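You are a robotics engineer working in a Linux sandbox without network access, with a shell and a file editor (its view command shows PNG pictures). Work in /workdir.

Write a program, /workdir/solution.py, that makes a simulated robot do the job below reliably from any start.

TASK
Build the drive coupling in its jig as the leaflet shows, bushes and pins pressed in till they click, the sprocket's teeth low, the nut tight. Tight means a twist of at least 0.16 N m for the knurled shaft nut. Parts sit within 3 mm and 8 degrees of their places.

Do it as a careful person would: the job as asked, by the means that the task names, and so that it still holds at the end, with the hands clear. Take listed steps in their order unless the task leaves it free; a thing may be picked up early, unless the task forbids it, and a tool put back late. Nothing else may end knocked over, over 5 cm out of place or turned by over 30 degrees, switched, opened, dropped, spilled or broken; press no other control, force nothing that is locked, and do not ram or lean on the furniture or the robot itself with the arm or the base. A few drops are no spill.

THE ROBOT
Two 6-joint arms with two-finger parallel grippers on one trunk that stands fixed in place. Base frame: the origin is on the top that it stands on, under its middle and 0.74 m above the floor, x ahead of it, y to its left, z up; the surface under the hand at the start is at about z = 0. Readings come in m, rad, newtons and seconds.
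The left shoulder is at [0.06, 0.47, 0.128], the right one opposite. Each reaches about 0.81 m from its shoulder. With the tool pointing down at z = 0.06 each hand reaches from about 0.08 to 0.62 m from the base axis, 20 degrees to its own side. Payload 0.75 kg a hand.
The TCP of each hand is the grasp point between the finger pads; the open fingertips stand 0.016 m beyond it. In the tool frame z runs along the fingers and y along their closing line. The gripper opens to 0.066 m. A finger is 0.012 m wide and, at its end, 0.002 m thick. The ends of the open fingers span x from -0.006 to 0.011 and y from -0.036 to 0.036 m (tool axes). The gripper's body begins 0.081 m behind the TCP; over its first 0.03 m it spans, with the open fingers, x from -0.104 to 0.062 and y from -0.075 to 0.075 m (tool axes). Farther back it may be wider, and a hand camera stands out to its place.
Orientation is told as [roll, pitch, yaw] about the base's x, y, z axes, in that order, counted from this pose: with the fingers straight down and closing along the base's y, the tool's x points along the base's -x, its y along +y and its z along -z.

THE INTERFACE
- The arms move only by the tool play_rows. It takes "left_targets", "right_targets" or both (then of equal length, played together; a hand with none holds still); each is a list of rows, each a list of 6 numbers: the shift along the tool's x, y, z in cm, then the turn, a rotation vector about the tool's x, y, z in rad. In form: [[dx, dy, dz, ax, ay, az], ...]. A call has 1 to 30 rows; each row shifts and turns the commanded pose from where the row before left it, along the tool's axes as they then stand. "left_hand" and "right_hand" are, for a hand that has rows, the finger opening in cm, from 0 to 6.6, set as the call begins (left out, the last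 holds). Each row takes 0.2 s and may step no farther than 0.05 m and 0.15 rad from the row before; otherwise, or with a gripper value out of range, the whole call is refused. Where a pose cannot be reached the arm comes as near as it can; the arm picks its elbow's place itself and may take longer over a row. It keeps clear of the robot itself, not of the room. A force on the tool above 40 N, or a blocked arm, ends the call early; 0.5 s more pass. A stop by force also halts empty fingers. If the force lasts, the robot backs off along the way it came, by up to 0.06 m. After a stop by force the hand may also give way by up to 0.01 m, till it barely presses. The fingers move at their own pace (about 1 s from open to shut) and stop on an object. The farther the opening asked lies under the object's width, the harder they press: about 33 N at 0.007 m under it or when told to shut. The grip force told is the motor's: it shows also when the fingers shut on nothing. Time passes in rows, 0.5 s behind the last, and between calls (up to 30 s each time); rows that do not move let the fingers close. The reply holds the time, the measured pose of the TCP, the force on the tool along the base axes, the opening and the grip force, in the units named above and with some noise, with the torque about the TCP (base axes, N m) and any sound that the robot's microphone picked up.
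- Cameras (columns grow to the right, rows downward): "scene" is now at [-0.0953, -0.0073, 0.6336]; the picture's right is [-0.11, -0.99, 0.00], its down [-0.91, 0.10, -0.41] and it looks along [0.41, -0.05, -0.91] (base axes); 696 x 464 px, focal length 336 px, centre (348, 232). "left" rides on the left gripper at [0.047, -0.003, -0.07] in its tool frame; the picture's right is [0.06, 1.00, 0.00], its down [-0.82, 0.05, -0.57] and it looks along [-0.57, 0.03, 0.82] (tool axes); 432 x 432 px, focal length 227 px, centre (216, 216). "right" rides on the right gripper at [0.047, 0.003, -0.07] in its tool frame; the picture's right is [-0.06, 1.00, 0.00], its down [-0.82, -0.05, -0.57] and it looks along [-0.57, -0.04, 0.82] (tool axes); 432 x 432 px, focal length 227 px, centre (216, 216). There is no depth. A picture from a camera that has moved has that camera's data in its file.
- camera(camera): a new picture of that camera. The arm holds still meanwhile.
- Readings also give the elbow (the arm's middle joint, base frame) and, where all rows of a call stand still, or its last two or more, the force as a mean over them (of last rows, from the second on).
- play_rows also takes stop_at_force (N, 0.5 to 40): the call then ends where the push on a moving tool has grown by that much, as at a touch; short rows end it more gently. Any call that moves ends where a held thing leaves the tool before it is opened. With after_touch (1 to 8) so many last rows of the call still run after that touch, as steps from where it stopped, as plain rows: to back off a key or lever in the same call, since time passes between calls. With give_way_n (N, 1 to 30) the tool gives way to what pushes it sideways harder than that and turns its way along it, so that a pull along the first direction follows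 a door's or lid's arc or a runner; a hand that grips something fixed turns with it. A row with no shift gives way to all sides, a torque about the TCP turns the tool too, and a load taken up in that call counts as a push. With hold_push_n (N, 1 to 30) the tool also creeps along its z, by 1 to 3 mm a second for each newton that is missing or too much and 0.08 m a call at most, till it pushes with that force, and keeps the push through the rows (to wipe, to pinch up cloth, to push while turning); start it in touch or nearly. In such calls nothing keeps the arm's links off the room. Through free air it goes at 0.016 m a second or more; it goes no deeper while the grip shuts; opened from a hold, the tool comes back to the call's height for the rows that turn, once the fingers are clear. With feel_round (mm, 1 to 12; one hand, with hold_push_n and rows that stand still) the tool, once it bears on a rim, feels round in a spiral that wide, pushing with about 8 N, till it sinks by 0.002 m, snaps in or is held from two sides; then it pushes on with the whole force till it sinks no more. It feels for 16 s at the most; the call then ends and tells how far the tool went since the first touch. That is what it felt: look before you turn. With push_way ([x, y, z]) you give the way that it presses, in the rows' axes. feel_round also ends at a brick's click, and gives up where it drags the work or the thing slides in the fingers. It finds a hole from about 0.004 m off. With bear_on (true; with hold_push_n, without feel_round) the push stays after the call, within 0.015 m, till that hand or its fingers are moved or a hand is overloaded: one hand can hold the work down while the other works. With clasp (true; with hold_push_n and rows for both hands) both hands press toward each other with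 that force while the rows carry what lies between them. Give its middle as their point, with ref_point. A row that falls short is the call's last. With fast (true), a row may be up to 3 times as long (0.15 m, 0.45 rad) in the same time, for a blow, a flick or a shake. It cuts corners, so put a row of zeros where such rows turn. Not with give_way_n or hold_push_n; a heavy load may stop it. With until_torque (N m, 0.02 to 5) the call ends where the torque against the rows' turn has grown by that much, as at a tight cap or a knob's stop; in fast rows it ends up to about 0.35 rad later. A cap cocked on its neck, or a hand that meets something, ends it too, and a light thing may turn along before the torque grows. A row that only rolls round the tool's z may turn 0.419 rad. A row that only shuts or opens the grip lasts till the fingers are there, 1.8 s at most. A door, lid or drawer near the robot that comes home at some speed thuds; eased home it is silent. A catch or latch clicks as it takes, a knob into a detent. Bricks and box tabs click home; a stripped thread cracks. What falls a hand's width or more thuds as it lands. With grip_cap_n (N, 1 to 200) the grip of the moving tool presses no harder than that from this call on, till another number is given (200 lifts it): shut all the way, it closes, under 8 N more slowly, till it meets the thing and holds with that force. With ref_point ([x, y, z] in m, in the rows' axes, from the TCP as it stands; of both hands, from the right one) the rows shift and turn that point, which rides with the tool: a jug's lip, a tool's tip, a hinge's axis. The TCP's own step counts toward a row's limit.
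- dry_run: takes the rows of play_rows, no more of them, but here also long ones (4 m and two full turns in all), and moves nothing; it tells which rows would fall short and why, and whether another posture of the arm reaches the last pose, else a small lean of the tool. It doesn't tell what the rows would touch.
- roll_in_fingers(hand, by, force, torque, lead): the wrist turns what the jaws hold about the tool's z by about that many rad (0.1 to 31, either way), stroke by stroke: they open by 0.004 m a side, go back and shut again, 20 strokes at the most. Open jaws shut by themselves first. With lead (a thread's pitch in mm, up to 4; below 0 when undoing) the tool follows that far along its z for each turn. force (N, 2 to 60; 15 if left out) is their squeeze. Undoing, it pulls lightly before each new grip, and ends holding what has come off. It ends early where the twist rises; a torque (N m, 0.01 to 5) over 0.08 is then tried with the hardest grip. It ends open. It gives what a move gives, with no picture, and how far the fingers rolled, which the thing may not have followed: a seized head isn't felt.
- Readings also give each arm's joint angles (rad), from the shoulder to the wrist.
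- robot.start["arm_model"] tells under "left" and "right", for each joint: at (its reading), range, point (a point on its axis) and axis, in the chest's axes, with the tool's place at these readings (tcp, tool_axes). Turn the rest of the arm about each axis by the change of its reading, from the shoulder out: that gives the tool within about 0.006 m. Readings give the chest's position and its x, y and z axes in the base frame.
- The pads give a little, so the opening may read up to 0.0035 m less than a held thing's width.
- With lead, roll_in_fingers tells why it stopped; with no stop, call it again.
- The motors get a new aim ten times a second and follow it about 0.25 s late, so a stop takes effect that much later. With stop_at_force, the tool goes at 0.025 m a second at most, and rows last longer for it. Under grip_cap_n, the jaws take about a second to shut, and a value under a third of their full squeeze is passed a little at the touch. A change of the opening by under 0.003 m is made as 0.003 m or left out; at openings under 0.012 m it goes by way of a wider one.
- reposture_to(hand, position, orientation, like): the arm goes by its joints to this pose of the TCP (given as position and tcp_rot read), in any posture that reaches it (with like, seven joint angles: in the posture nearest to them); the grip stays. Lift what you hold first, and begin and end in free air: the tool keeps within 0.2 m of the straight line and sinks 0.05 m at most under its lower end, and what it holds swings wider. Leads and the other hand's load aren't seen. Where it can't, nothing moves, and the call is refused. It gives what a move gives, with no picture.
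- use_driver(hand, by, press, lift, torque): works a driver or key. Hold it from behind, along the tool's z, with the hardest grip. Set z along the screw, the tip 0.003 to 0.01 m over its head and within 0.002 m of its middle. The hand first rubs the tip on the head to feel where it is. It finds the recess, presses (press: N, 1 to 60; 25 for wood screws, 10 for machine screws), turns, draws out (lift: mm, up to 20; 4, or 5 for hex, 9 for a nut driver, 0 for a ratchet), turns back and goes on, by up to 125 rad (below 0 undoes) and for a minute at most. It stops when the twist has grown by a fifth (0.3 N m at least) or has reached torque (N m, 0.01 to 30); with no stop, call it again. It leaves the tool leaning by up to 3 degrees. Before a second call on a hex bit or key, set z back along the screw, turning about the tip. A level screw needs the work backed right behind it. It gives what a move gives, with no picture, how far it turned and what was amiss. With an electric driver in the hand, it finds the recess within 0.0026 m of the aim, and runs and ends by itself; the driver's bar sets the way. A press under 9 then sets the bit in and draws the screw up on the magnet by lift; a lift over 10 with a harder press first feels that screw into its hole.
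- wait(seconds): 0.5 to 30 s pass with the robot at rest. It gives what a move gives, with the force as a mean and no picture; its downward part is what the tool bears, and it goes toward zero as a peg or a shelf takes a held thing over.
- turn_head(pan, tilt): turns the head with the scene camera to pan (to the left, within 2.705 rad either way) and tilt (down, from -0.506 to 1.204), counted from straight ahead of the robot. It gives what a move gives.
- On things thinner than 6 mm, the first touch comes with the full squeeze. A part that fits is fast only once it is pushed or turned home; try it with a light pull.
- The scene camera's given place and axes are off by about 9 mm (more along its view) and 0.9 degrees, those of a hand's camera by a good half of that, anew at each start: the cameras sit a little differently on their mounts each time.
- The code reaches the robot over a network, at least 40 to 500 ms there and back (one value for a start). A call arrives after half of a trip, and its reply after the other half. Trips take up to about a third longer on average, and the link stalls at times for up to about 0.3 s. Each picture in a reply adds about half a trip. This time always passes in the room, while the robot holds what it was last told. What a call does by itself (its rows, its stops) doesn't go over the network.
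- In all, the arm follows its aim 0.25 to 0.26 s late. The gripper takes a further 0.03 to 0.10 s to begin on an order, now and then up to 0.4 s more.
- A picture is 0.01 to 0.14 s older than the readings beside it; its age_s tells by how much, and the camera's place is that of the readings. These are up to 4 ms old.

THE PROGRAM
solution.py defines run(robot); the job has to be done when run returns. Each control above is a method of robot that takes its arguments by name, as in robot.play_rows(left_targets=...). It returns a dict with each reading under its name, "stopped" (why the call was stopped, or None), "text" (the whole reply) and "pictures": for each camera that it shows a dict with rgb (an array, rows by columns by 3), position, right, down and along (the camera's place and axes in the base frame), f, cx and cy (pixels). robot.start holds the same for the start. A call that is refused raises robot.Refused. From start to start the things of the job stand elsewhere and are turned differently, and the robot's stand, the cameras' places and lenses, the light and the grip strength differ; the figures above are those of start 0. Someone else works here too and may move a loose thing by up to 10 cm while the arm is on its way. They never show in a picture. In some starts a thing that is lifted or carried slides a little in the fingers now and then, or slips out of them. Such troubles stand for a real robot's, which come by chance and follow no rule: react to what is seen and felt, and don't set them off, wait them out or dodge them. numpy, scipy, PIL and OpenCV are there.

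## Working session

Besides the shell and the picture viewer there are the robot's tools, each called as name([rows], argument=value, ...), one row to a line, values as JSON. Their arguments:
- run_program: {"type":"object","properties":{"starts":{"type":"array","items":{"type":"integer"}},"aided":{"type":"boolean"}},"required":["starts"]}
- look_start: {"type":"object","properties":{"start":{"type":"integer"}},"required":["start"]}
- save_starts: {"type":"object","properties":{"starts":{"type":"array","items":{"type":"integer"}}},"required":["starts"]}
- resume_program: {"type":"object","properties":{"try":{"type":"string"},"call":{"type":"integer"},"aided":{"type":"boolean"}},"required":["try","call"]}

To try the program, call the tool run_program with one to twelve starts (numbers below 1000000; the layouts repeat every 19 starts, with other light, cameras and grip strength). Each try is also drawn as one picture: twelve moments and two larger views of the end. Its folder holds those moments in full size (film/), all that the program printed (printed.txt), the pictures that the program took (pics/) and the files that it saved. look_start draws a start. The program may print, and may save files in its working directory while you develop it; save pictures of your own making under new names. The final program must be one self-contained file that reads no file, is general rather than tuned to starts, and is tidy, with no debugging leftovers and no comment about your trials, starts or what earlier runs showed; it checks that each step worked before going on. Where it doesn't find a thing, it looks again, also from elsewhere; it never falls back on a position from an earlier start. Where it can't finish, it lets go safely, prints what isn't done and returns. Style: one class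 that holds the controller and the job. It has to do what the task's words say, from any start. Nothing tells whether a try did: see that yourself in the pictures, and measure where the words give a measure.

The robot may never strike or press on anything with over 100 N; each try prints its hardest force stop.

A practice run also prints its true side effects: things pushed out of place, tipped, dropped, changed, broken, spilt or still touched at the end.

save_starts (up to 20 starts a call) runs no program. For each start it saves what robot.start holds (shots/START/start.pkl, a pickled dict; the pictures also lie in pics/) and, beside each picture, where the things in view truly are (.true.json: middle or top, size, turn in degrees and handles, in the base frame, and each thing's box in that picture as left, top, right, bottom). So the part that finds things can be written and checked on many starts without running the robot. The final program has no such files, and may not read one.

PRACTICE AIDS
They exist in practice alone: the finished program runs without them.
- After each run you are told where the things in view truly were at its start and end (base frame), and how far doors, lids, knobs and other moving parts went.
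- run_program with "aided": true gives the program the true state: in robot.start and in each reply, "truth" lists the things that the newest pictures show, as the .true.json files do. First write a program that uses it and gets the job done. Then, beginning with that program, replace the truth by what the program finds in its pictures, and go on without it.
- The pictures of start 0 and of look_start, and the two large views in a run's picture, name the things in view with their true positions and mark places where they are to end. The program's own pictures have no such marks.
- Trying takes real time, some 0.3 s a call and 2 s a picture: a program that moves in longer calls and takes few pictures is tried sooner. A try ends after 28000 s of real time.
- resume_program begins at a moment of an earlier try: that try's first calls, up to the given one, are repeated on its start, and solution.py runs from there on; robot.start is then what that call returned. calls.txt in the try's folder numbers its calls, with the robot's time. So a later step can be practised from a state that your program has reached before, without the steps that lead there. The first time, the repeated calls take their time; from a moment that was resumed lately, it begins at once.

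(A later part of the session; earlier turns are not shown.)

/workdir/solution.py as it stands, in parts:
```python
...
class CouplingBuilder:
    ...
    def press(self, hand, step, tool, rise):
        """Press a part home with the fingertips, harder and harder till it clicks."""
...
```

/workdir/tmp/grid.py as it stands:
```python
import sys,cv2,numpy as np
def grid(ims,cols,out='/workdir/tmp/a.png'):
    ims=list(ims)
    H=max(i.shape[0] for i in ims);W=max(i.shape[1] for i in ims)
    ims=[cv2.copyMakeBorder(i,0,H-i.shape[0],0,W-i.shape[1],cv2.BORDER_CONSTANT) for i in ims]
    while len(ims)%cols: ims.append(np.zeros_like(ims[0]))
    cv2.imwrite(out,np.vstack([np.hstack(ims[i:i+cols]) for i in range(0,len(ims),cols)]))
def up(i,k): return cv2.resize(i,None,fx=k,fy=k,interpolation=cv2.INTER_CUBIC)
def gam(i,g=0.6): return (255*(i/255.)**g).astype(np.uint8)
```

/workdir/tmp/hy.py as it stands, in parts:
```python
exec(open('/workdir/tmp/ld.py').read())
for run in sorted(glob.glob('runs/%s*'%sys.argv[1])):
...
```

run_program(starts=[118,119,120,121,122,123,124,125,126,127,128,129], aided=false)

```text
start 118: the program ran to its end; ended at 1823 s after 990 calls; force stops 0; side effects: none; picture: runs/036_start118/film.png
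truly, at the start (base frame, m): bronze thrust ring middle [0.332, 0.326, 0.005], turned 88.0 degrees; upper coupling hub middle [0.404, 0.229, 0.039], turned -175.0 degrees; ball bearing middle [0.297, -0.217, 0.006], turned 12.0 degrees; brass distance collar middle [0.215, -0.278, 0.007], turned 88.0 degrees; chain sprocket middle [0.324, -0.142, 0.008], turned -31.0 degrees; rubber bush middle [0.248, 0.204, 0.012], turned 103.0 degrees; drive pin middle [0.375, -0.328, 0.007], turned -78.0 degrees; rubber bush middle [0.546, 0.357, 0.012], turned -93.0 degrees; drive pin middle [0.479, 0.069, 0.007], turned -172.0 degrees; rubber bush middle [0.225, 0.048, 0.012], turned 135.0 degrees; drive pin middle [0.599, -0.21, 0.007], turned -35.0 degrees; rubber bush middle [0.258, 0.419, 0.012], turned -5.0 degrees; drive pin middle [0.364, -0.222, 0.007], turned -9.0 degrees; knurled shaft nut middle [0.245, -0.052, 0.008], turned 115.0 degrees; lower coupling hub middle [0.36, 0.05, 0.043], turned -90.0 degrees; pin block middle [0.44, -0.19, 0.015], turned -90.0 degrees
truly, at the end (base frame, m): upper coupling hub middle [0.36, 0.051, 0.106], turned 179.0 degrees; ball bearing middle [0.36, 0.051, 0.099], turned 28.0 degrees; chain sprocket middle [0.36, 0.051, 0.126], turned 26.0 degrees; drive pin middle [0.386, 0.023, 0.069], turned -75.0 degrees; drive pin middle [0.387, 0.077, 0.069], turned 31.0 degrees; drive pin middle [0.333, 0.078, 0.069], turned 173.0 degrees; drive pin middle [0.332, 0.025, 0.069], turned -161.0 degrees; knurled shaft nut middle [0.36, 0.051, 0.142], turned 134.0 degrees; pin block middle [0.44, -0.19, 0.015], turned -90.0 degrees; ear defenders middle [0.66, -0.45, 0.041], turned -20.0 degrees; parts bin middle [0.64, 0.57, 0.063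], turned -92.0 degrees
Setback: the bearing cannot be brought to its place as it is held.
The coupling is built and its nut is tight.

start 119: the program ran to its end; ended at 1595 s after 952 calls; force stops 0; side effects: none; picture: runs/036_start119/film.png
truly, at the start (base frame, m): bronze thrust ring middle [0.104, 0.239, 0.005], turned -45.0 degrees; upper coupling hub middle [0.321, 0.255, 0.039], turned -55.0 degrees; ball bearing middle [0.436, 0.081, 0.006], turned -171.0 degrees; brass distance collar middle [0.413, -0.11, 0.007], turned -173.0 degrees; chain sprocket middle [0.166, -0.259, 0.008], turned -111.0 degrees; rubber bush middle [0.217, 0.028, 0.012], turned -60.0 degrees; drive pin middle [0.205, -0.147, 0.007], turned -34.0 degrees; rubber bush middle [0.23, 0.137, 0.012], turned 87.0 degrees; drive pin middle [0.238, -0.305, 0.007], turned -170.0 degrees; rubber bush middle [0.176, 0.356, 0.012], turned 163.0 degrees; drive pin middle [0.49, -0.321, 0.007], turned -79.0 degrees; rubber bush middle [0.119, 0.326, 0.012], turned -69.0 degrees; drive pin middle [0.274, -0.246, 0.007], turned -48.0 degrees; knurled shaft nut middle [0.438, -0.011, 0.008], turned 83.0 degrees; lower coupling hub middle [0.31, 0.0, 0.043], turned -90.0 degrees; pin block middle [0.39, -0.24, 0.015], turned -90.0 degrees
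truly, at the end (base frame, m): upper coupling hub middle [0.31, 0.001, 0.106], turned -91.0 degrees; ball bearing middle [0.31, 0.001, 0.099], turned -96.0 degrees; chain sprocket middle [0.309, 0.001, 0.126], turned 145.0 degrees; drive pin middle [0.336, -0.027, 0.069], turned -75.0 degrees; drive pin middle [0.282, -0.025, 0.069], turned -162.0 degrees; drive pin middle [0.337, 0.027, 0.069], turned -37.0 degrees; drive pin middle [0.283, 0.028, 0.069], turned 149.0 degrees; knurled shaft nut middle [0.31, 0.001, 0.142], turned 132.0 degrees; pin block middle [0.39, -0.24, 0.015], turned -90.0 degrees; parts bin middle [0.59, 0.52, 0.063], turned -92.0 degrees; ear defenders middle [0.61, -0.5, 0.041], turned -20.0 degrees
Setback: the pin has to be taken another way.
Setback: the pin has to be taken another way.
The coupling is built and its nut is tight.

start 120: the program ran to its end; ended at 1678 s after 954 calls; force stops 0; side effects: none; picture: runs/036_start120/film.png
truly, at the start (base frame, m): bronze thrust ring middle [0.22, 0.055, 0.005], turned 173.0 degrees; upper coupling hub middle [0.09, 0.122, 0.039], turned -166.0 degrees; ball bearing middle [0.265, -0.014, 0.006], turned -142.0 degrees; brass distance collar middle [0.261, -0.154, 0.007], turned 161.0 degrees; chain sprocket middle [-0.061, -0.231, 0.008], turned 41.0 degrees; rubber bush middle [0.081, 0.25, 0.012], turned 79.0 degrees; drive pin middle [0.35, -0.403, 0.007], turned -108.0 degrees; rubber bush middle [-0.078, 0.271, 0.012], turned 107.0 degrees; drive pin middle [0.129, -0.251, 0.007], turned -168.0 degrees; rubber bush middle [0.051, -0.149, 0.012], turned 25.0 degrees; drive pin middle [-0.096, -0.092, 0.007], turned 159.0 degrees; rubber bush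 middle [0.191, 0.115, 0.012], turned -54.0 degrees; drive pin middle [0.314, -0.233, 0.007], turned 142.0 degrees; knurled shaft nut middle [0.149, -0.186, 0.008], turned 93.0 degrees; parts bin middle [0.44, 0.47, 0.063], turned -92.0 degrees; ear defenders middle [0.46, -0.55, 0.041], turned -20.0 degrees
truly, at the end (base frame, m): upper coupling hub middle [0.16, -0.05, 0.106], turned -90.0 degrees; brass distance collar middle [0.16, -0.05, 0.111], turned 146.0 degrees; chain sprocket middle [0.16, -0.05, 0.126], turned -5.0 degrees; rubber bush middle [0.133, -0.077, 0.054], turned 35.0 degrees; drive pin middle [0.133, -0.023, 0.069], turned 84.0 degrees; drive pin middle [0.187, -0.023, 0.069], turned 49.0 degrees; drive pin middle [0.187, -0.077, 0.069], turned -76.0 degrees; drive pin middle [0.133, -0.077, 0.069], turned -161.0 degrees; knurled shaft nut middle [0.16, -0.05, 0.142], turned 131.0 degrees; parts bin middle [0.44, 0.47, 0.063], turned -92.0 degrees; ear defenders middle [0.46, -0.55, 0.041], turned -20.0 degrees; pin block middle [0.24, -0.29, 0.015], turned -90.0 degrees; penetrating oil can middle [0.5, 0.79, 0.081], turned -90.0 degrees
The coupling is built and its nut is tight.

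start 121: the program ran to its end; ended at 1597 s after 969 calls; force stops 0; side effects: none; picture: runs/036_start121/film.png
truly, at the start (base frame, m): bronze thrust ring middle [0.34, 0.33, 0.005], turned 133.0 degrees; upper coupling hub middle [0.522, 0.359, 0.039], turned 9.0 degrees; ball bearing middle [0.361, -0.08, 0.006], turned 4.0 degrees; brass distance collar middle [0.512, -0.115, 0.007], turned 83.0 degrees; chain sprocket middle [0.199, -0.261, 0.008], turned -139.0 degrees; rubber bush middle [0.238, 0.255, 0.012], turned 13.0 degrees; drive pin middle [0.278, -0.243, 0.007], turned -107.0 degrees; rubber bush middle [0.273, 0.168, 0.012], turned 15.0 degrees; drive pin middle [0.493, -0.05, 0.007], turned -120.0 degrees; rubber bush middle [0.18, 0.068, 0.012], turned 85.0 degrees; drive pin middle [0.343, -0.321, 0.007], turned -129.0 degrees; rubber bush middle [0.451, 0.166, 0.012], turned -59.0 degrees; drive pin middle [0.211, -0.089, 0.007], turned 154.0 degrees; knurled shaft nut middle [0.421, -0.338, 0.008], turned -76.0 degrees; lower coupling hub middle [0.36, 0.05, 0.043], turned -90.0 degrees; pin block middle [0.44, -0.19, 0.015], turned -90.0 degrees
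truly, at the end (base frame, m): upper coupling hub middle [0.36, 0.051, 0.106], turned -2.0 degrees; ball bearing middle [0.36, 0.051, 0.099], turned -12.0 degrees; chain sprocket middle [0.359, 0.051, 0.126], turned -101.0 degrees; drive pin middle [0.332, 0.025, 0.069], turned -139.0 degrees; drive pin middle [0.387, 0.077, 0.069], turned 54.0 degrees; drive pin middle [0.386, 0.023, 0.069], turned -51.0 degrees; drive pin middle [0.333, 0.078, 0.069], turned -170.0 degrees; knurled shaft nut middle [0.36, 0.051, 0.142], turned -10.0 degrees; pin block middle [0.44, -0.19, 0.015], turned -90.0 degrees; ear defenders middle [0.66, -0.45, 0.041], turned -20.0 degrees; parts bin middle [0.64, 0.57, 0.063], turned -92.0 degrees
The coupling is built and its nut is tight.

start 122: the program ran to its end; ended at 1961 s after 982 calls; force stops 0; side effects: none; picture: runs/036_start122/film.png
truly, at the start (base frame, m): bronze thrust ring middle [0.217, 0.228, 0.005], turned 87.0 degrees; upper coupling hub middle [0.109, 0.299, 0.039], turned 79.0 degrees; ball bearing middle [0.114, 0.009, 0.006], turned -3.0 degrees; brass distance collar middle [0.201, -0.155, 0.007], turned 29.0 degrees; chain sprocket middle [0.08, -0.214, 0.008], turned -53.0 degrees; rubber bush middle [0.184, 0.169, 0.012], turned 22.0 degrees; drive pin middle [0.412, -0.236, 0.007], turned -46.0 degrees; rubber bush middle [0.394, 0.231, 0.012], turned -126.0 degrees; drive pin middle [0.233, -0.344, 0.007], turned 67.0 degrees; rubber bush middle [0.364, 0.074, 0.012], turned -2.0 degrees; drive pin middle [0.22, -0.264, 0.007], turned -73.0 degrees; rubber bush middle [0.431, 0.349, 0.012], turned -81.0 degrees; drive pin middle [0.376, -0.04, 0.007], turned -88.0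 degrees; knurled shaft nut middle [0.564, -0.201, 0.008], turned -33.0 degrees; lower coupling hub middle [0.26, 0.05, 0.043], turned -90.0 degrees; pin block middle [0.34, -0.19, 0.015], turned -90.0 degrees
truly, at the end (base frame, m): upper coupling hub middle [0.26, 0.05, 0.106], turned 88.0 degrees; ball bearing middle [0.26, 0.051, 0.099], turned 7.0 degrees; chain sprocket middle [0.26, 0.05, 0.126], turned -104.0 degrees; drive pin middle [0.234, 0.078, 0.069], turned 167.0 degrees; drive pin middle [0.232, 0.024, 0.069], turned -163.0 degrees; drive pin middle [0.286, 0.022, 0.069], turned -58.0 degrees; drive pin middle [0.288, 0.076, 0.069], turned 53.0 degrees; knurled shaft nut middle [0.26, 0.05, 0.142], turned 165.0 degrees; ear defenders middle [0.56, -0.45, 0.041], turned -20.0 degrees; parts bin middle [0.54, 0.57, 0.063], turned -92.0 degrees; pin block middle [0.34, -0.19, 0.015], turned -90.0 degrees
Setback: the pin is not where it was.
Setback: the bearing is not where it was.
The coupling is built and its nut is tight.

start 123: the program ran to its end; ended at 1647 s after 1003 calls; force stops 0; side effects: none; picture: runs/036_start123/film.png
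truly, at the start (base frame, m): bronze thrust ring middle [0.08, 0.121, 0.005], turned -155.0 degrees; upper coupling hub middle [0.23, 0.447, 0.039], turned 70.0 degrees; ball bearing middle [0.258, -0.122, 0.006], turned 174.0 degrees; brass distance collar middle [0.45, 0.062, 0.007], turned -69.0 degrees; chain sprocket middle [0.426, -0.399, 0.008], turned 8.0 degrees; rubber bush middle [0.525, 0.352, 0.012], turned 126.0 degrees; drive pin middle [0.3, -0.177, 0.007], turned 82.0 degrees; rubber bush middle [0.302, 0.227, 0.012], turned 109.0 degrees; drive pin middle [0.466, 0.001, 0.007], turned 14.0 degrees; rubber bush middle [0.262, 0.135, 0.012], turned 10.0 degrees; drive pin middle [0.36, -0.082, 0.007], turned 158.0 degrees; rubber bush middle [0.256, 0.319, 0.012], turned 140.0 degrees; drive pin middle [0.407, -0.062, 0.007], turned -57.0 degrees; knurled shaft nut middle [0.33, -0.293, 0.008], turned 89.0 degrees; lower coupling hub middle [0.36, 0.05, 0.043], turned -90.0 degrees; pin block middle [0.44, -0.19, 0.015], turned -90.0 degrees
truly, at the end (base frame, m): upper coupling hub middle [0.36, 0.051, 0.106], turned -1.0 degrees; ball bearing middle [0.359, 0.051, 0.099], turned -173.0 degrees; chain sprocket middle [0.359, 0.051, 0.126], turned 90.0 degrees; drive pin middle [0.332, 0.025, 0.069], turned -162.0 degrees; drive pin middle [0.386, 0.024, 0.069], turned -73.0 degrees; drive pin middle [0.387, 0.077, 0.069], turned -153.0 degrees; drive pin middle [0.333, 0.078, 0.069], turned 176.0 degrees; knurled shaft nut middle [0.36, 0.051, 0.142], turned 155.0 degrees; pin block middle [0.44, -0.19, 0.015], turned -90.0 degrees; ear defenders middle [0.66, -0.45, 0.041], turned -20.0 degrees; parts bin middle [0.64, 0.57, 0.063], turned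 -92.0 degrees
Setback: the right arm was stopped: stopped in row 7 (right hand): the held thing left the tool; the commanded pose is now the measured one.
Setback: the right arm was stopped: stopped in row 5 (right hand): the held thing left the tool; the commanded pose is now the measured one.
The coupling is built and its nut is tight.

start 124: the program ran to its end; ended at 1547 s after 942 calls; force stops 0; side effects: none; picture: runs/036_start124/film.png
truly, at the start (base frame, m): bronze thrust ring middle [0.26, 0.347, 0.005], turned 87.0 degrees; upper coupling hub middle [0.517, 0.374, 0.039], turned 120.0 degrees; ball bearing middle [0.493, 0.062, 0.006], turned -78.0 degrees; brass distance collar middle [0.533, -0.312, 0.007], turned 116.0 degrees; chain sprocket middle [0.159, -0.131, 0.008], turned 42.0 degrees; rubber bush middle [0.208, 0.161, 0.012], turned 55.0 degrees; drive pin middle [0.369, -0.359, 0.007], turned -112.0 degrees; rubber bush middle [0.399, 0.242, 0.012], turned 0.0 degrees; drive pin middle [0.256, -0.26, 0.007], turned 44.0 degrees; rubber bush middle [0.16, 0.248, 0.012], turned 118.0 degrees; drive pin middle [0.447, 0.044, 0.007], turned 28.0 degrees; rubber bush middle [0.386, 0.168, 0.012], turned -90.0 degrees; drive pin middle [0.243, -0.095, 0.007], turned -176.0 degrees; knurled shaft nut middle [0.304, -0.122, 0.008], turned 103.0 degrees; lower coupling hub middle [0.36, 0.05, 0.043], turned -90.0 degrees; pin block middle [0.44, -0.19, 0.015], turned -90.0 degrees
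truly, at the end (base frame, m): upper coupling hub middle [0.36, 0.051, 0.106], turned 89.0 degrees; ball bearing middle [0.36, 0.051, 0.099], turned -94.0 degrees; chain sprocket middle [0.36, 0.051, 0.126], turned 70.0 degrees; drive pin middle [0.332, 0.024, 0.069], turned -162.0 degrees; drive pin middle [0.386, 0.023, 0.069], turned -74.0 degrees; drive pin middle [0.333, 0.078, 0.069], turned 167.0 degrees; drive pin middle [0.387, 0.077, 0.069], turned 31.0 degrees; knurled shaft nut middle [0.36, 0.051, 0.142], turned 154.0 degrees; pin block middle [0.44, -0.19, 0.015], turned -90.0 degrees; ear defenders middle [0.66, -0.45, 0.041], turned -20.0 degrees; parts bin middle [0.64, 0.57, 0.063], turned -92.0 degrees
Setback: the pin has to be taken another way.
The coupling is built and its nut is tight.

start 125: the program ran to its end; ended at 1758 s after 964 calls; force stops 0; side effects: none; picture: runs/036_start125/film.png
truly, at the start (base frame, m): bronze thrust ring middle [0.073, 0.256, 0.005], turned 113.0 degrees; upper coupling hub middle [0.244, 0.248, 0.039], turned -103.0 degrees; ball bearing middle [0.153, -0.145, 0.006], turned -26.0 degrees; brass distance collar middle [0.344, -0.029, 0.007], turned 97.0 degrees; chain sprocket middle [0.256, -0.419, 0.008], turned -102.0 degrees; rubber bush middle [0.242, 0.144, 0.012], turned -171.0 degrees; drive pin middle [0.366, -0.261, 0.007], turned -106.0 degrees; rubber bush middle [0.342, 0.367, 0.012], turned -171.0 degrees; drive pin middle [0.21, -0.321, 0.007], turned 172.0 degrees; rubber bush middle [0.291, 0.102, 0.012], turned -86.0 degrees; drive pin middle [0.094, -0.297, 0.007], turned -56.0 degrees; rubber bush middle [0.131, 0.354, 0.012], turned 161.0 degrees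; drive pin middle [0.069, -0.209, 0.007], turned -32.0 degrees; knurled shaft nut middle [0.337, -0.077, 0.008], turned 74.0 degrees; leaflet middle [0.503, 0.008, 0.133], turned -92.0 degrees; lower coupling hub middle [0.21, 0.0, 0.043], turned -90.0 degrees
truly, at the end (base frame, m): upper coupling hub middle [0.21, -0.001, 0.106], turned -92.0 degrees; ball bearing middle [0.21, -0.001, 0.099], turned -28.0 degrees; brass distance collar middle [0.21, -0.001, 0.111], turned 108.0 degrees; chain sprocket middle [0.21, -0.001, 0.126], turned -51.0 degrees; drive pin middle [0.182, -0.027, 0.069], turned -124.0 degrees; drive pin middle [0.238, 0.025, 0.069], turned 40.0 degrees; drive pin middle [0.184, 0.027, 0.069], turned 111.0 degrees; drive pin middle [0.236, -0.028, 0.069], turned -74.0 degrees; knurled shaft nut middle [0.21, -0.001, 0.142], turned 93.0 degrees; parts bin middle [0.49, 0.52, 0.063], turned -92.0 degrees; ear defenders middle [0.51, -0.5, 0.041], turned -20.0 degrees; pin block middle [0.29, -0.24, 0.015], turned -90.0 degrees
Setback: the pin has to be taken another way.
The coupling is built and its nut is tight.

start 126: the program ran to its end; ended at 1619 s after 957 calls; force stops 0; side effects: none; picture: runs/036_start126/film.png
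truly, at the start (base frame, m): bronze thrust ring middle [0.054, 0.272, 0.005], turned -164.0 degrees; upper coupling hub middle [0.342, 0.465, 0.039], turned -53.0 degrees; ball bearing middle [0.459, 0.084, 0.006], turned 114.0 degrees; brass distance collar middle [0.495, -0.246, 0.007], turned 24.0 degrees; chain sprocket middle [0.486, -0.142, 0.008], turned 56.0 degrees; rubber bush middle [0.404, 0.131, 0.012], turned -113.0 degrees; drive pin middle [0.299, -0.113, 0.007], turned 82.0 degrees; rubber bush middle [0.12, 0.083, 0.012], turned -160.0 degrees; drive pin middle [0.42, 0.012, 0.007], turned -7.0 degrees; rubber bush middle [0.215, 0.112, 0.012], turned -99.0 degrees; drive pin middle [0.255, -0.035, 0.007], turned -137.0 degrees; rubber bush middle [0.27, 0.291, 0.012], turned 119.0 degrees; drive pin middle [0.145, -0.076, 0.007], turned 137.0 degrees; knurled shaft nut middle [0.15, -0.238, 0.008], turned 47.0 degrees; pin block middle [0.39, -0.14, 0.015], turned -90.0 degrees; lower coupling hub middle [0.31, 0.1, 0.043], turned -90.0 degrees
truly, at the end (base frame, m): upper coupling hub middle [0.31, 0.101, 0.106], turned -92.0 degrees; ball bearing middle [0.31, 0.101, 0.099], turned -157.0 degrees; chain sprocket middle [0.31, 0.101, 0.126], turned 159.0 degrees; drive pin middle [0.284, 0.129, 0.069], turned -179.0 degrees; drive pin middle [0.336, 0.073, 0.069], turned -77.0 degrees; drive pin middle [0.282, 0.075, 0.069], turned -139.0 degrees; drive pin middle [0.338, 0.127, 0.069], turned 16.0 degrees; knurled shaft nut middle [0.31, 0.101, 0.142], turned 98.0 degrees; ear defenders middle [0.61, -0.4, 0.041], turned -20.0 degrees; parts bin middle [0.59, 0.62, 0.063], turned -92.0 degrees; pin block middle [0.39, -0.14, 0.015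], turned -90.0 degrees; lower coupling hub middle [0.31, 0.101, 0.043], turned -92.0 degrees
The coupling is built and its nut is tight.

start 127: the program ran to its end; ended at 1779 s after 1076 calls; force stops 0; side effects: none; picture: runs/036_start127/film.png
truly, at the start (base frame, m): bronze thrust ring middle [0.095, 0.175, 0.005], turned -49.0 degrees; upper coupling hub middle [0.333, 0.2, 0.039], turned -11.0 degrees; ball bearing middle [0.171, -0.051, 0.006], turned -124.0 degrees; brass distance collar middle [0.396, 0.093, 0.007], turned 88.0 degrees; chain sprocket middle [0.276, -0.384, 0.008], turned -97.0 degrees; rubber bush middle [0.18, 0.394, 0.012], turned 81.0 degrees; drive pin middle [0.27, -0.077, 0.007], turned -43.0 degrees; rubber bush middle [0.211, 0.217, 0.012], turned 139.0 degrees; drive pin middle [0.36, 0.042, 0.007], turned -96.0 degrees; rubber bush middle [0.158, 0.249, 0.012], turned 176.0 degrees; drive pin middle [0.417, -0.193, 0.007], turned -56.0 degrees; rubber bush middle [0.028, 0.148, 0.012], turned 138.0 degrees; drive pin middle [0.395, -0.352, 0.007], turned 78.0 degrees; knurled shaft nut middle [0.255, -0.279, 0.008], turned 37.0 degrees; pin block middle [0.34, -0.19, 0.015], turned -90.0 degrees; lower coupling hub middle [0.26, 0.05, 0.043], turned -90.0 degrees
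truly, at the end (base frame, m): upper coupling hub middle [0.26, 0.051, 0.106], turned 0.0 degrees; ball bearing middle [0.26, 0.051, 0.099], turned -109.0 degrees; chain sprocket middle [0.26, 0.051, 0.126], turned -11.0 degrees; drive pin middle [0.233, 0.078, 0.069], turned 160.0 degrees; drive pin middle [0.287, 0.024, 0.069], turned 22.0 degrees; drive pin middle [0.287, 0.078, 0.069], turned 40.0 degrees; drive pin middle [0.233, 0.024, 0.069], turned -161.0 degrees; knurled shaft nut middle [0.26, 0.051, 0.142], turned 87.0 degrees; ear defenders middle [0.56, -0.45, 0.041], turned -20.0 degrees; parts bin middle [0.54, 0.57, 0.063], turned -92.0 degrees; pin block middle [0.34, -0.19, 0.015], turned -90.0 degrees
Setback: the pin has to be taken another way.
Setback: the pin has to be taken another way.
Setback: the pin has to be taken another way.
The coupling is built and its nut is tight.

start 128: the program ran to its end; ended at 1690 s after 1022 calls; force stops 0; side effects: none; picture: runs/036_start128/film.png
truly, at the start (base frame, m): bronze thrust ring middle [0.148, 0.203, 0.005], turned -1.0 degrees; upper coupling hub middle [0.389, 0.228, 0.039], turned 175.0 degrees; ball bearing middle [0.451, 0.066, 0.006], turned -9.0 degrees; brass distance collar middle [0.447, -0.142, 0.007], turned 98.0 degrees; chain sprocket middle [0.115, -0.209, 0.008], turned -137.0 degrees; rubber bush middle [0.269, 0.108, 0.012], turned -166.0 degrees; drive pin middle [0.29, -0.2, 0.007], turned 22.0 degrees; rubber bush middle [0.323, 0.108, 0.012], turned -115.0 degrees; drive pin middle [0.252, -0.303, 0.007], turned -170.0 degrees; rubber bush middle [0.4, 0.11, 0.012], turned 158.0 degrees; drive pin middle [0.447, -0.092, 0.007],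 turned -80.0 degrees; rubber bush middle [0.258, 0.157, 0.012], turned 22.0 degrees; drive pin middle [0.352, -0.084, 0.011], turned -89.0 degrees; knurled shaft nut middle [0.186, 0.124, 0.008], turned -157.0 degrees; lower coupling hub middle [0.31, 0.0, 0.043], turned -90.0 degrees; pin block middle [0.39, -0.24, 0.015], turned -90.0 degrees
truly, at the end (base frame, m): upper coupling hub middle [0.31, 0.001, 0.106], turned 89.0 degrees; ball bearing middle [0.31, 0.001, 0.099], turned 5.0 degrees; chain sprocket middle [0.31, 0.001, 0.126], turned 95.0 degrees; drive pin middle [0.336, -0.026, 0.069], turned -57.0 degrees; drive pin middle [0.283, -0.026, 0.069], turned -161.0 degrees; drive pin middle [0.283, 0.028, 0.069], turned 137.0 degrees; drive pin middle [0.337, 0.027, 0.069], turned 48.0 degrees; knurled shaft nut middle [0.31, 0.001, 0.142], turned -138.0 degrees; pin block middle [0.39, -0.24, 0.015], turned -90.0 degrees; parts bin middle [0.59, 0.52, 0.063], turned -92.0 degrees; ear defenders middle [0.61, -0.5, 0.041], turned -20.0 degrees
Setback: the pin has to be taken another way.
Setback: the pin is not where it was.
The coupling is built and its nut is tight.

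start 129: the program ran to its end; ended at 1453 s after 863 calls; force stops 0; side effects: none; picture: runs/036_start129/film.png
truly, at the start (base frame, m): bronze thrust ring middle [0.37, 0.192, 0.005], turned -91.0 degrees; upper coupling hub middle [0.219, 0.335, 0.039], turned -84.0 degrees; ball bearing middle [0.199, -0.05, 0.006], turned 161.0 degrees; brass distance collar middle [0.316, -0.216, 0.007], turned 93.0 degrees; chain sprocket middle [0.247, -0.182, 0.008], turned 104.0 degrees; rubber bush middle [0.347, 0.117, 0.012], turned 170.0 degrees; drive pin middle [0.147, -0.172, 0.007], turned 155.0 degrees; rubber bush middle [0.144, 0.09, 0.012], turned -153.0 degrees; drive pin middle [0.132, -0.265, 0.007], turned 64.0 degrees; rubber bush middle [0.417, -0.03, 0.012], turned 174.0 degrees; drive pin middle [0.443, -0.096, 0.007], turned 69.0 degrees; rubber bush middle [0.296, 0.24, 0.012], turned -74.0 degrees; drive pin middle [0.271, -0.116, 0.007], turned -62.0 degrees; knurled shaft nut middle [0.362, -0.384, 0.008], turned 62.0 degrees; lower coupling hub middle [0.31, 0.0, 0.043], turned -90.0 degrees; pin block middle [0.39, -0.24, 0.015], turned -90.0 degrees
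truly, at the end (base frame, m): upper coupling hub middle [0.31, -0.001, 0.106], turned -92.0 degrees; ball bearing middle [0.31, -0.001, 0.099], turned 114.0 degrees; brass distance collar middle [0.31, -0.001, 0.111], turned -29.0 degrees; chain sprocket middle [0.31, 0.0, 0.126], turned -4.0 degrees; drive pin middle [0.284, 0.027, 0.069], turned 177.0 degrees; drive pin middle [0.282, -0.026, 0.069], turned -138.0 degrees; drive pin middle [0.338, 0.025, 0.069], turned 30.0 degrees; drive pin middle [0.336, -0.028, 0.069], turned -58.0 degrees; knurled shaft nut middle [0.31, -0.001, 0.142], turned 38.0 degrees; pin block middle [0.39, -0.24, 0.015], turned -90.0 degrees; ear defenders middle [0.61, -0.5, 0.041], turned -20.0 degrees; parts bin middle [0.59, 0.52, 0.063], turned -92.0 degrees
The coupling is built and its nut is tight.
```

```bash
cd /workdir; ls runs/036_start123 runs/036_start123/film; head -5 runs/036_start123/calls.txt | cut -c1-250; grep -i -c "click\|snap" runs/036_*/calls.txt; grep -n -i "left the tool\|thud" runs/036_*/calls.txt | cut -c1-260; ls runs/036_start123/pics | tail -8
```

```text
runs/036_start123:
calls.txt
film
film.png
pics
printed.txt
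solution.py

runs/036_start123/film:
00_0s.png
01_74s.png
02_162s.png
03_244s.png
04_423s.png
05_579s.png
06_744s.png
07_956s.png
08_1190s.png
09_1281s.png
10_1457s.png
11_1647s.png
1 0.8 s reposture_to
2 3.6 s play_rows
3 6.4 s play_rows
4 7.1 s reposture_to
5 10.5 s play_rows
runs/036_start118/calls.txt:0
runs/036_start119/calls.txt:0
runs/036_start120/calls.txt:0
runs/036_start121/calls.txt:0
runs/036_start122/calls.txt:0
runs/036_start123/calls.txt:0
runs/036_start124/calls.txt:0
runs/036_start125/calls.txt:0
runs/036_start126/calls.txt:0
runs/036_start127/calls.txt:0
runs/036_start128/calls.txt:0
runs/036_start129/calls.txt:0
855_left.json
855_left.png
857_left.json
857_left.png
866_left.json
866_left.png
868_left.json
868_left.png
```

View /workdir/runs/036_start123/film.png

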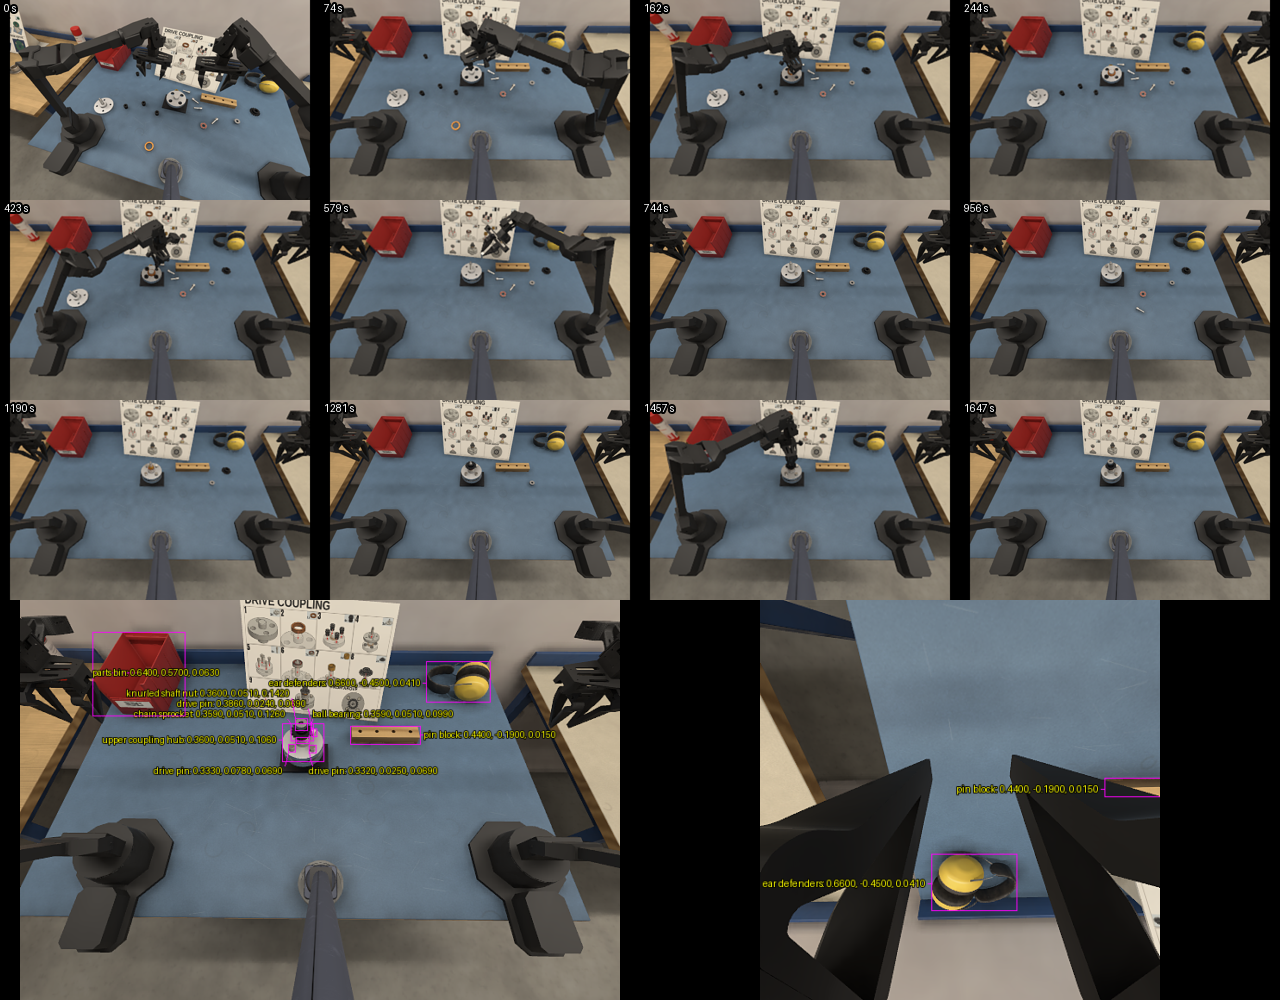

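```bash
cd /workdir && cat > tmp/q11.py <<'EOF'
exec(open('/workdir/tmp/ld.py').read())
ims=[]
for run in sorted(glob.glob('runs/%s_*'%sys.argv[1])):
    f=max([f for f in glob.glob(run+'/pics/*.png') if 'scene' not in f],key=lambda f:int(f.split('/')[-1].split('_')[0]))
    im=gam(cv2.imread(f),0.75)[60:400,46:386].copy();cv2.putText(im,run[9:]+' '+f.split('/')[-1][:-4],(4,16),0,.5,(0,255,255),1);ims.append(im)
grid(ims,4)
EOF
python3 tmp/q11.py 036; for d in runs/034_* runs/035_*; do echo -n "$(grep -c "press.*\(snap\|click\)" $d/out.txt)/$(grep -c " press " $d/out.txt) "; done; echo; grep -h " press " runs/034_start100/out.txt | cut -c1-200 | head -4; cmp solution.py runs/036_start123/solution.py && echo same
```

```text
8/8 8/8 8/8 8/8 8/8 8/8 8/8 8/8 8/8 8/8 8/8 8/8 8/8 8/9 8/8 8/8 8/8 8/9 
   press 123 7:(2 1.8 F4) 14:(2 1.6 F13) 20:(2 1.5 F20) 25:(2 0.5 F27) 0:(1 1.0 F-1) ['snap']
   press 180 7:(1 2.2 F4) 14:(1 2.1 F14) 20:(1 2.0 F19) 25:(2 0.9 F21) 0:(0 1.0 F2) ['snap']
   press 234 7:(2 2.1 F6) 14:(2 2.0 F16) 20:(2 1.8 F18) 25:(1 0.6 F26) 0:(0 1.0 F-1) ['snap']
   press 291 7:(1 1.9 F5) 14:(1 1.8 F15) 20:(1 1.5 F21) 25:(1 0.7 F24) 0:(1 1.5 F-2) ['snap']
same
```

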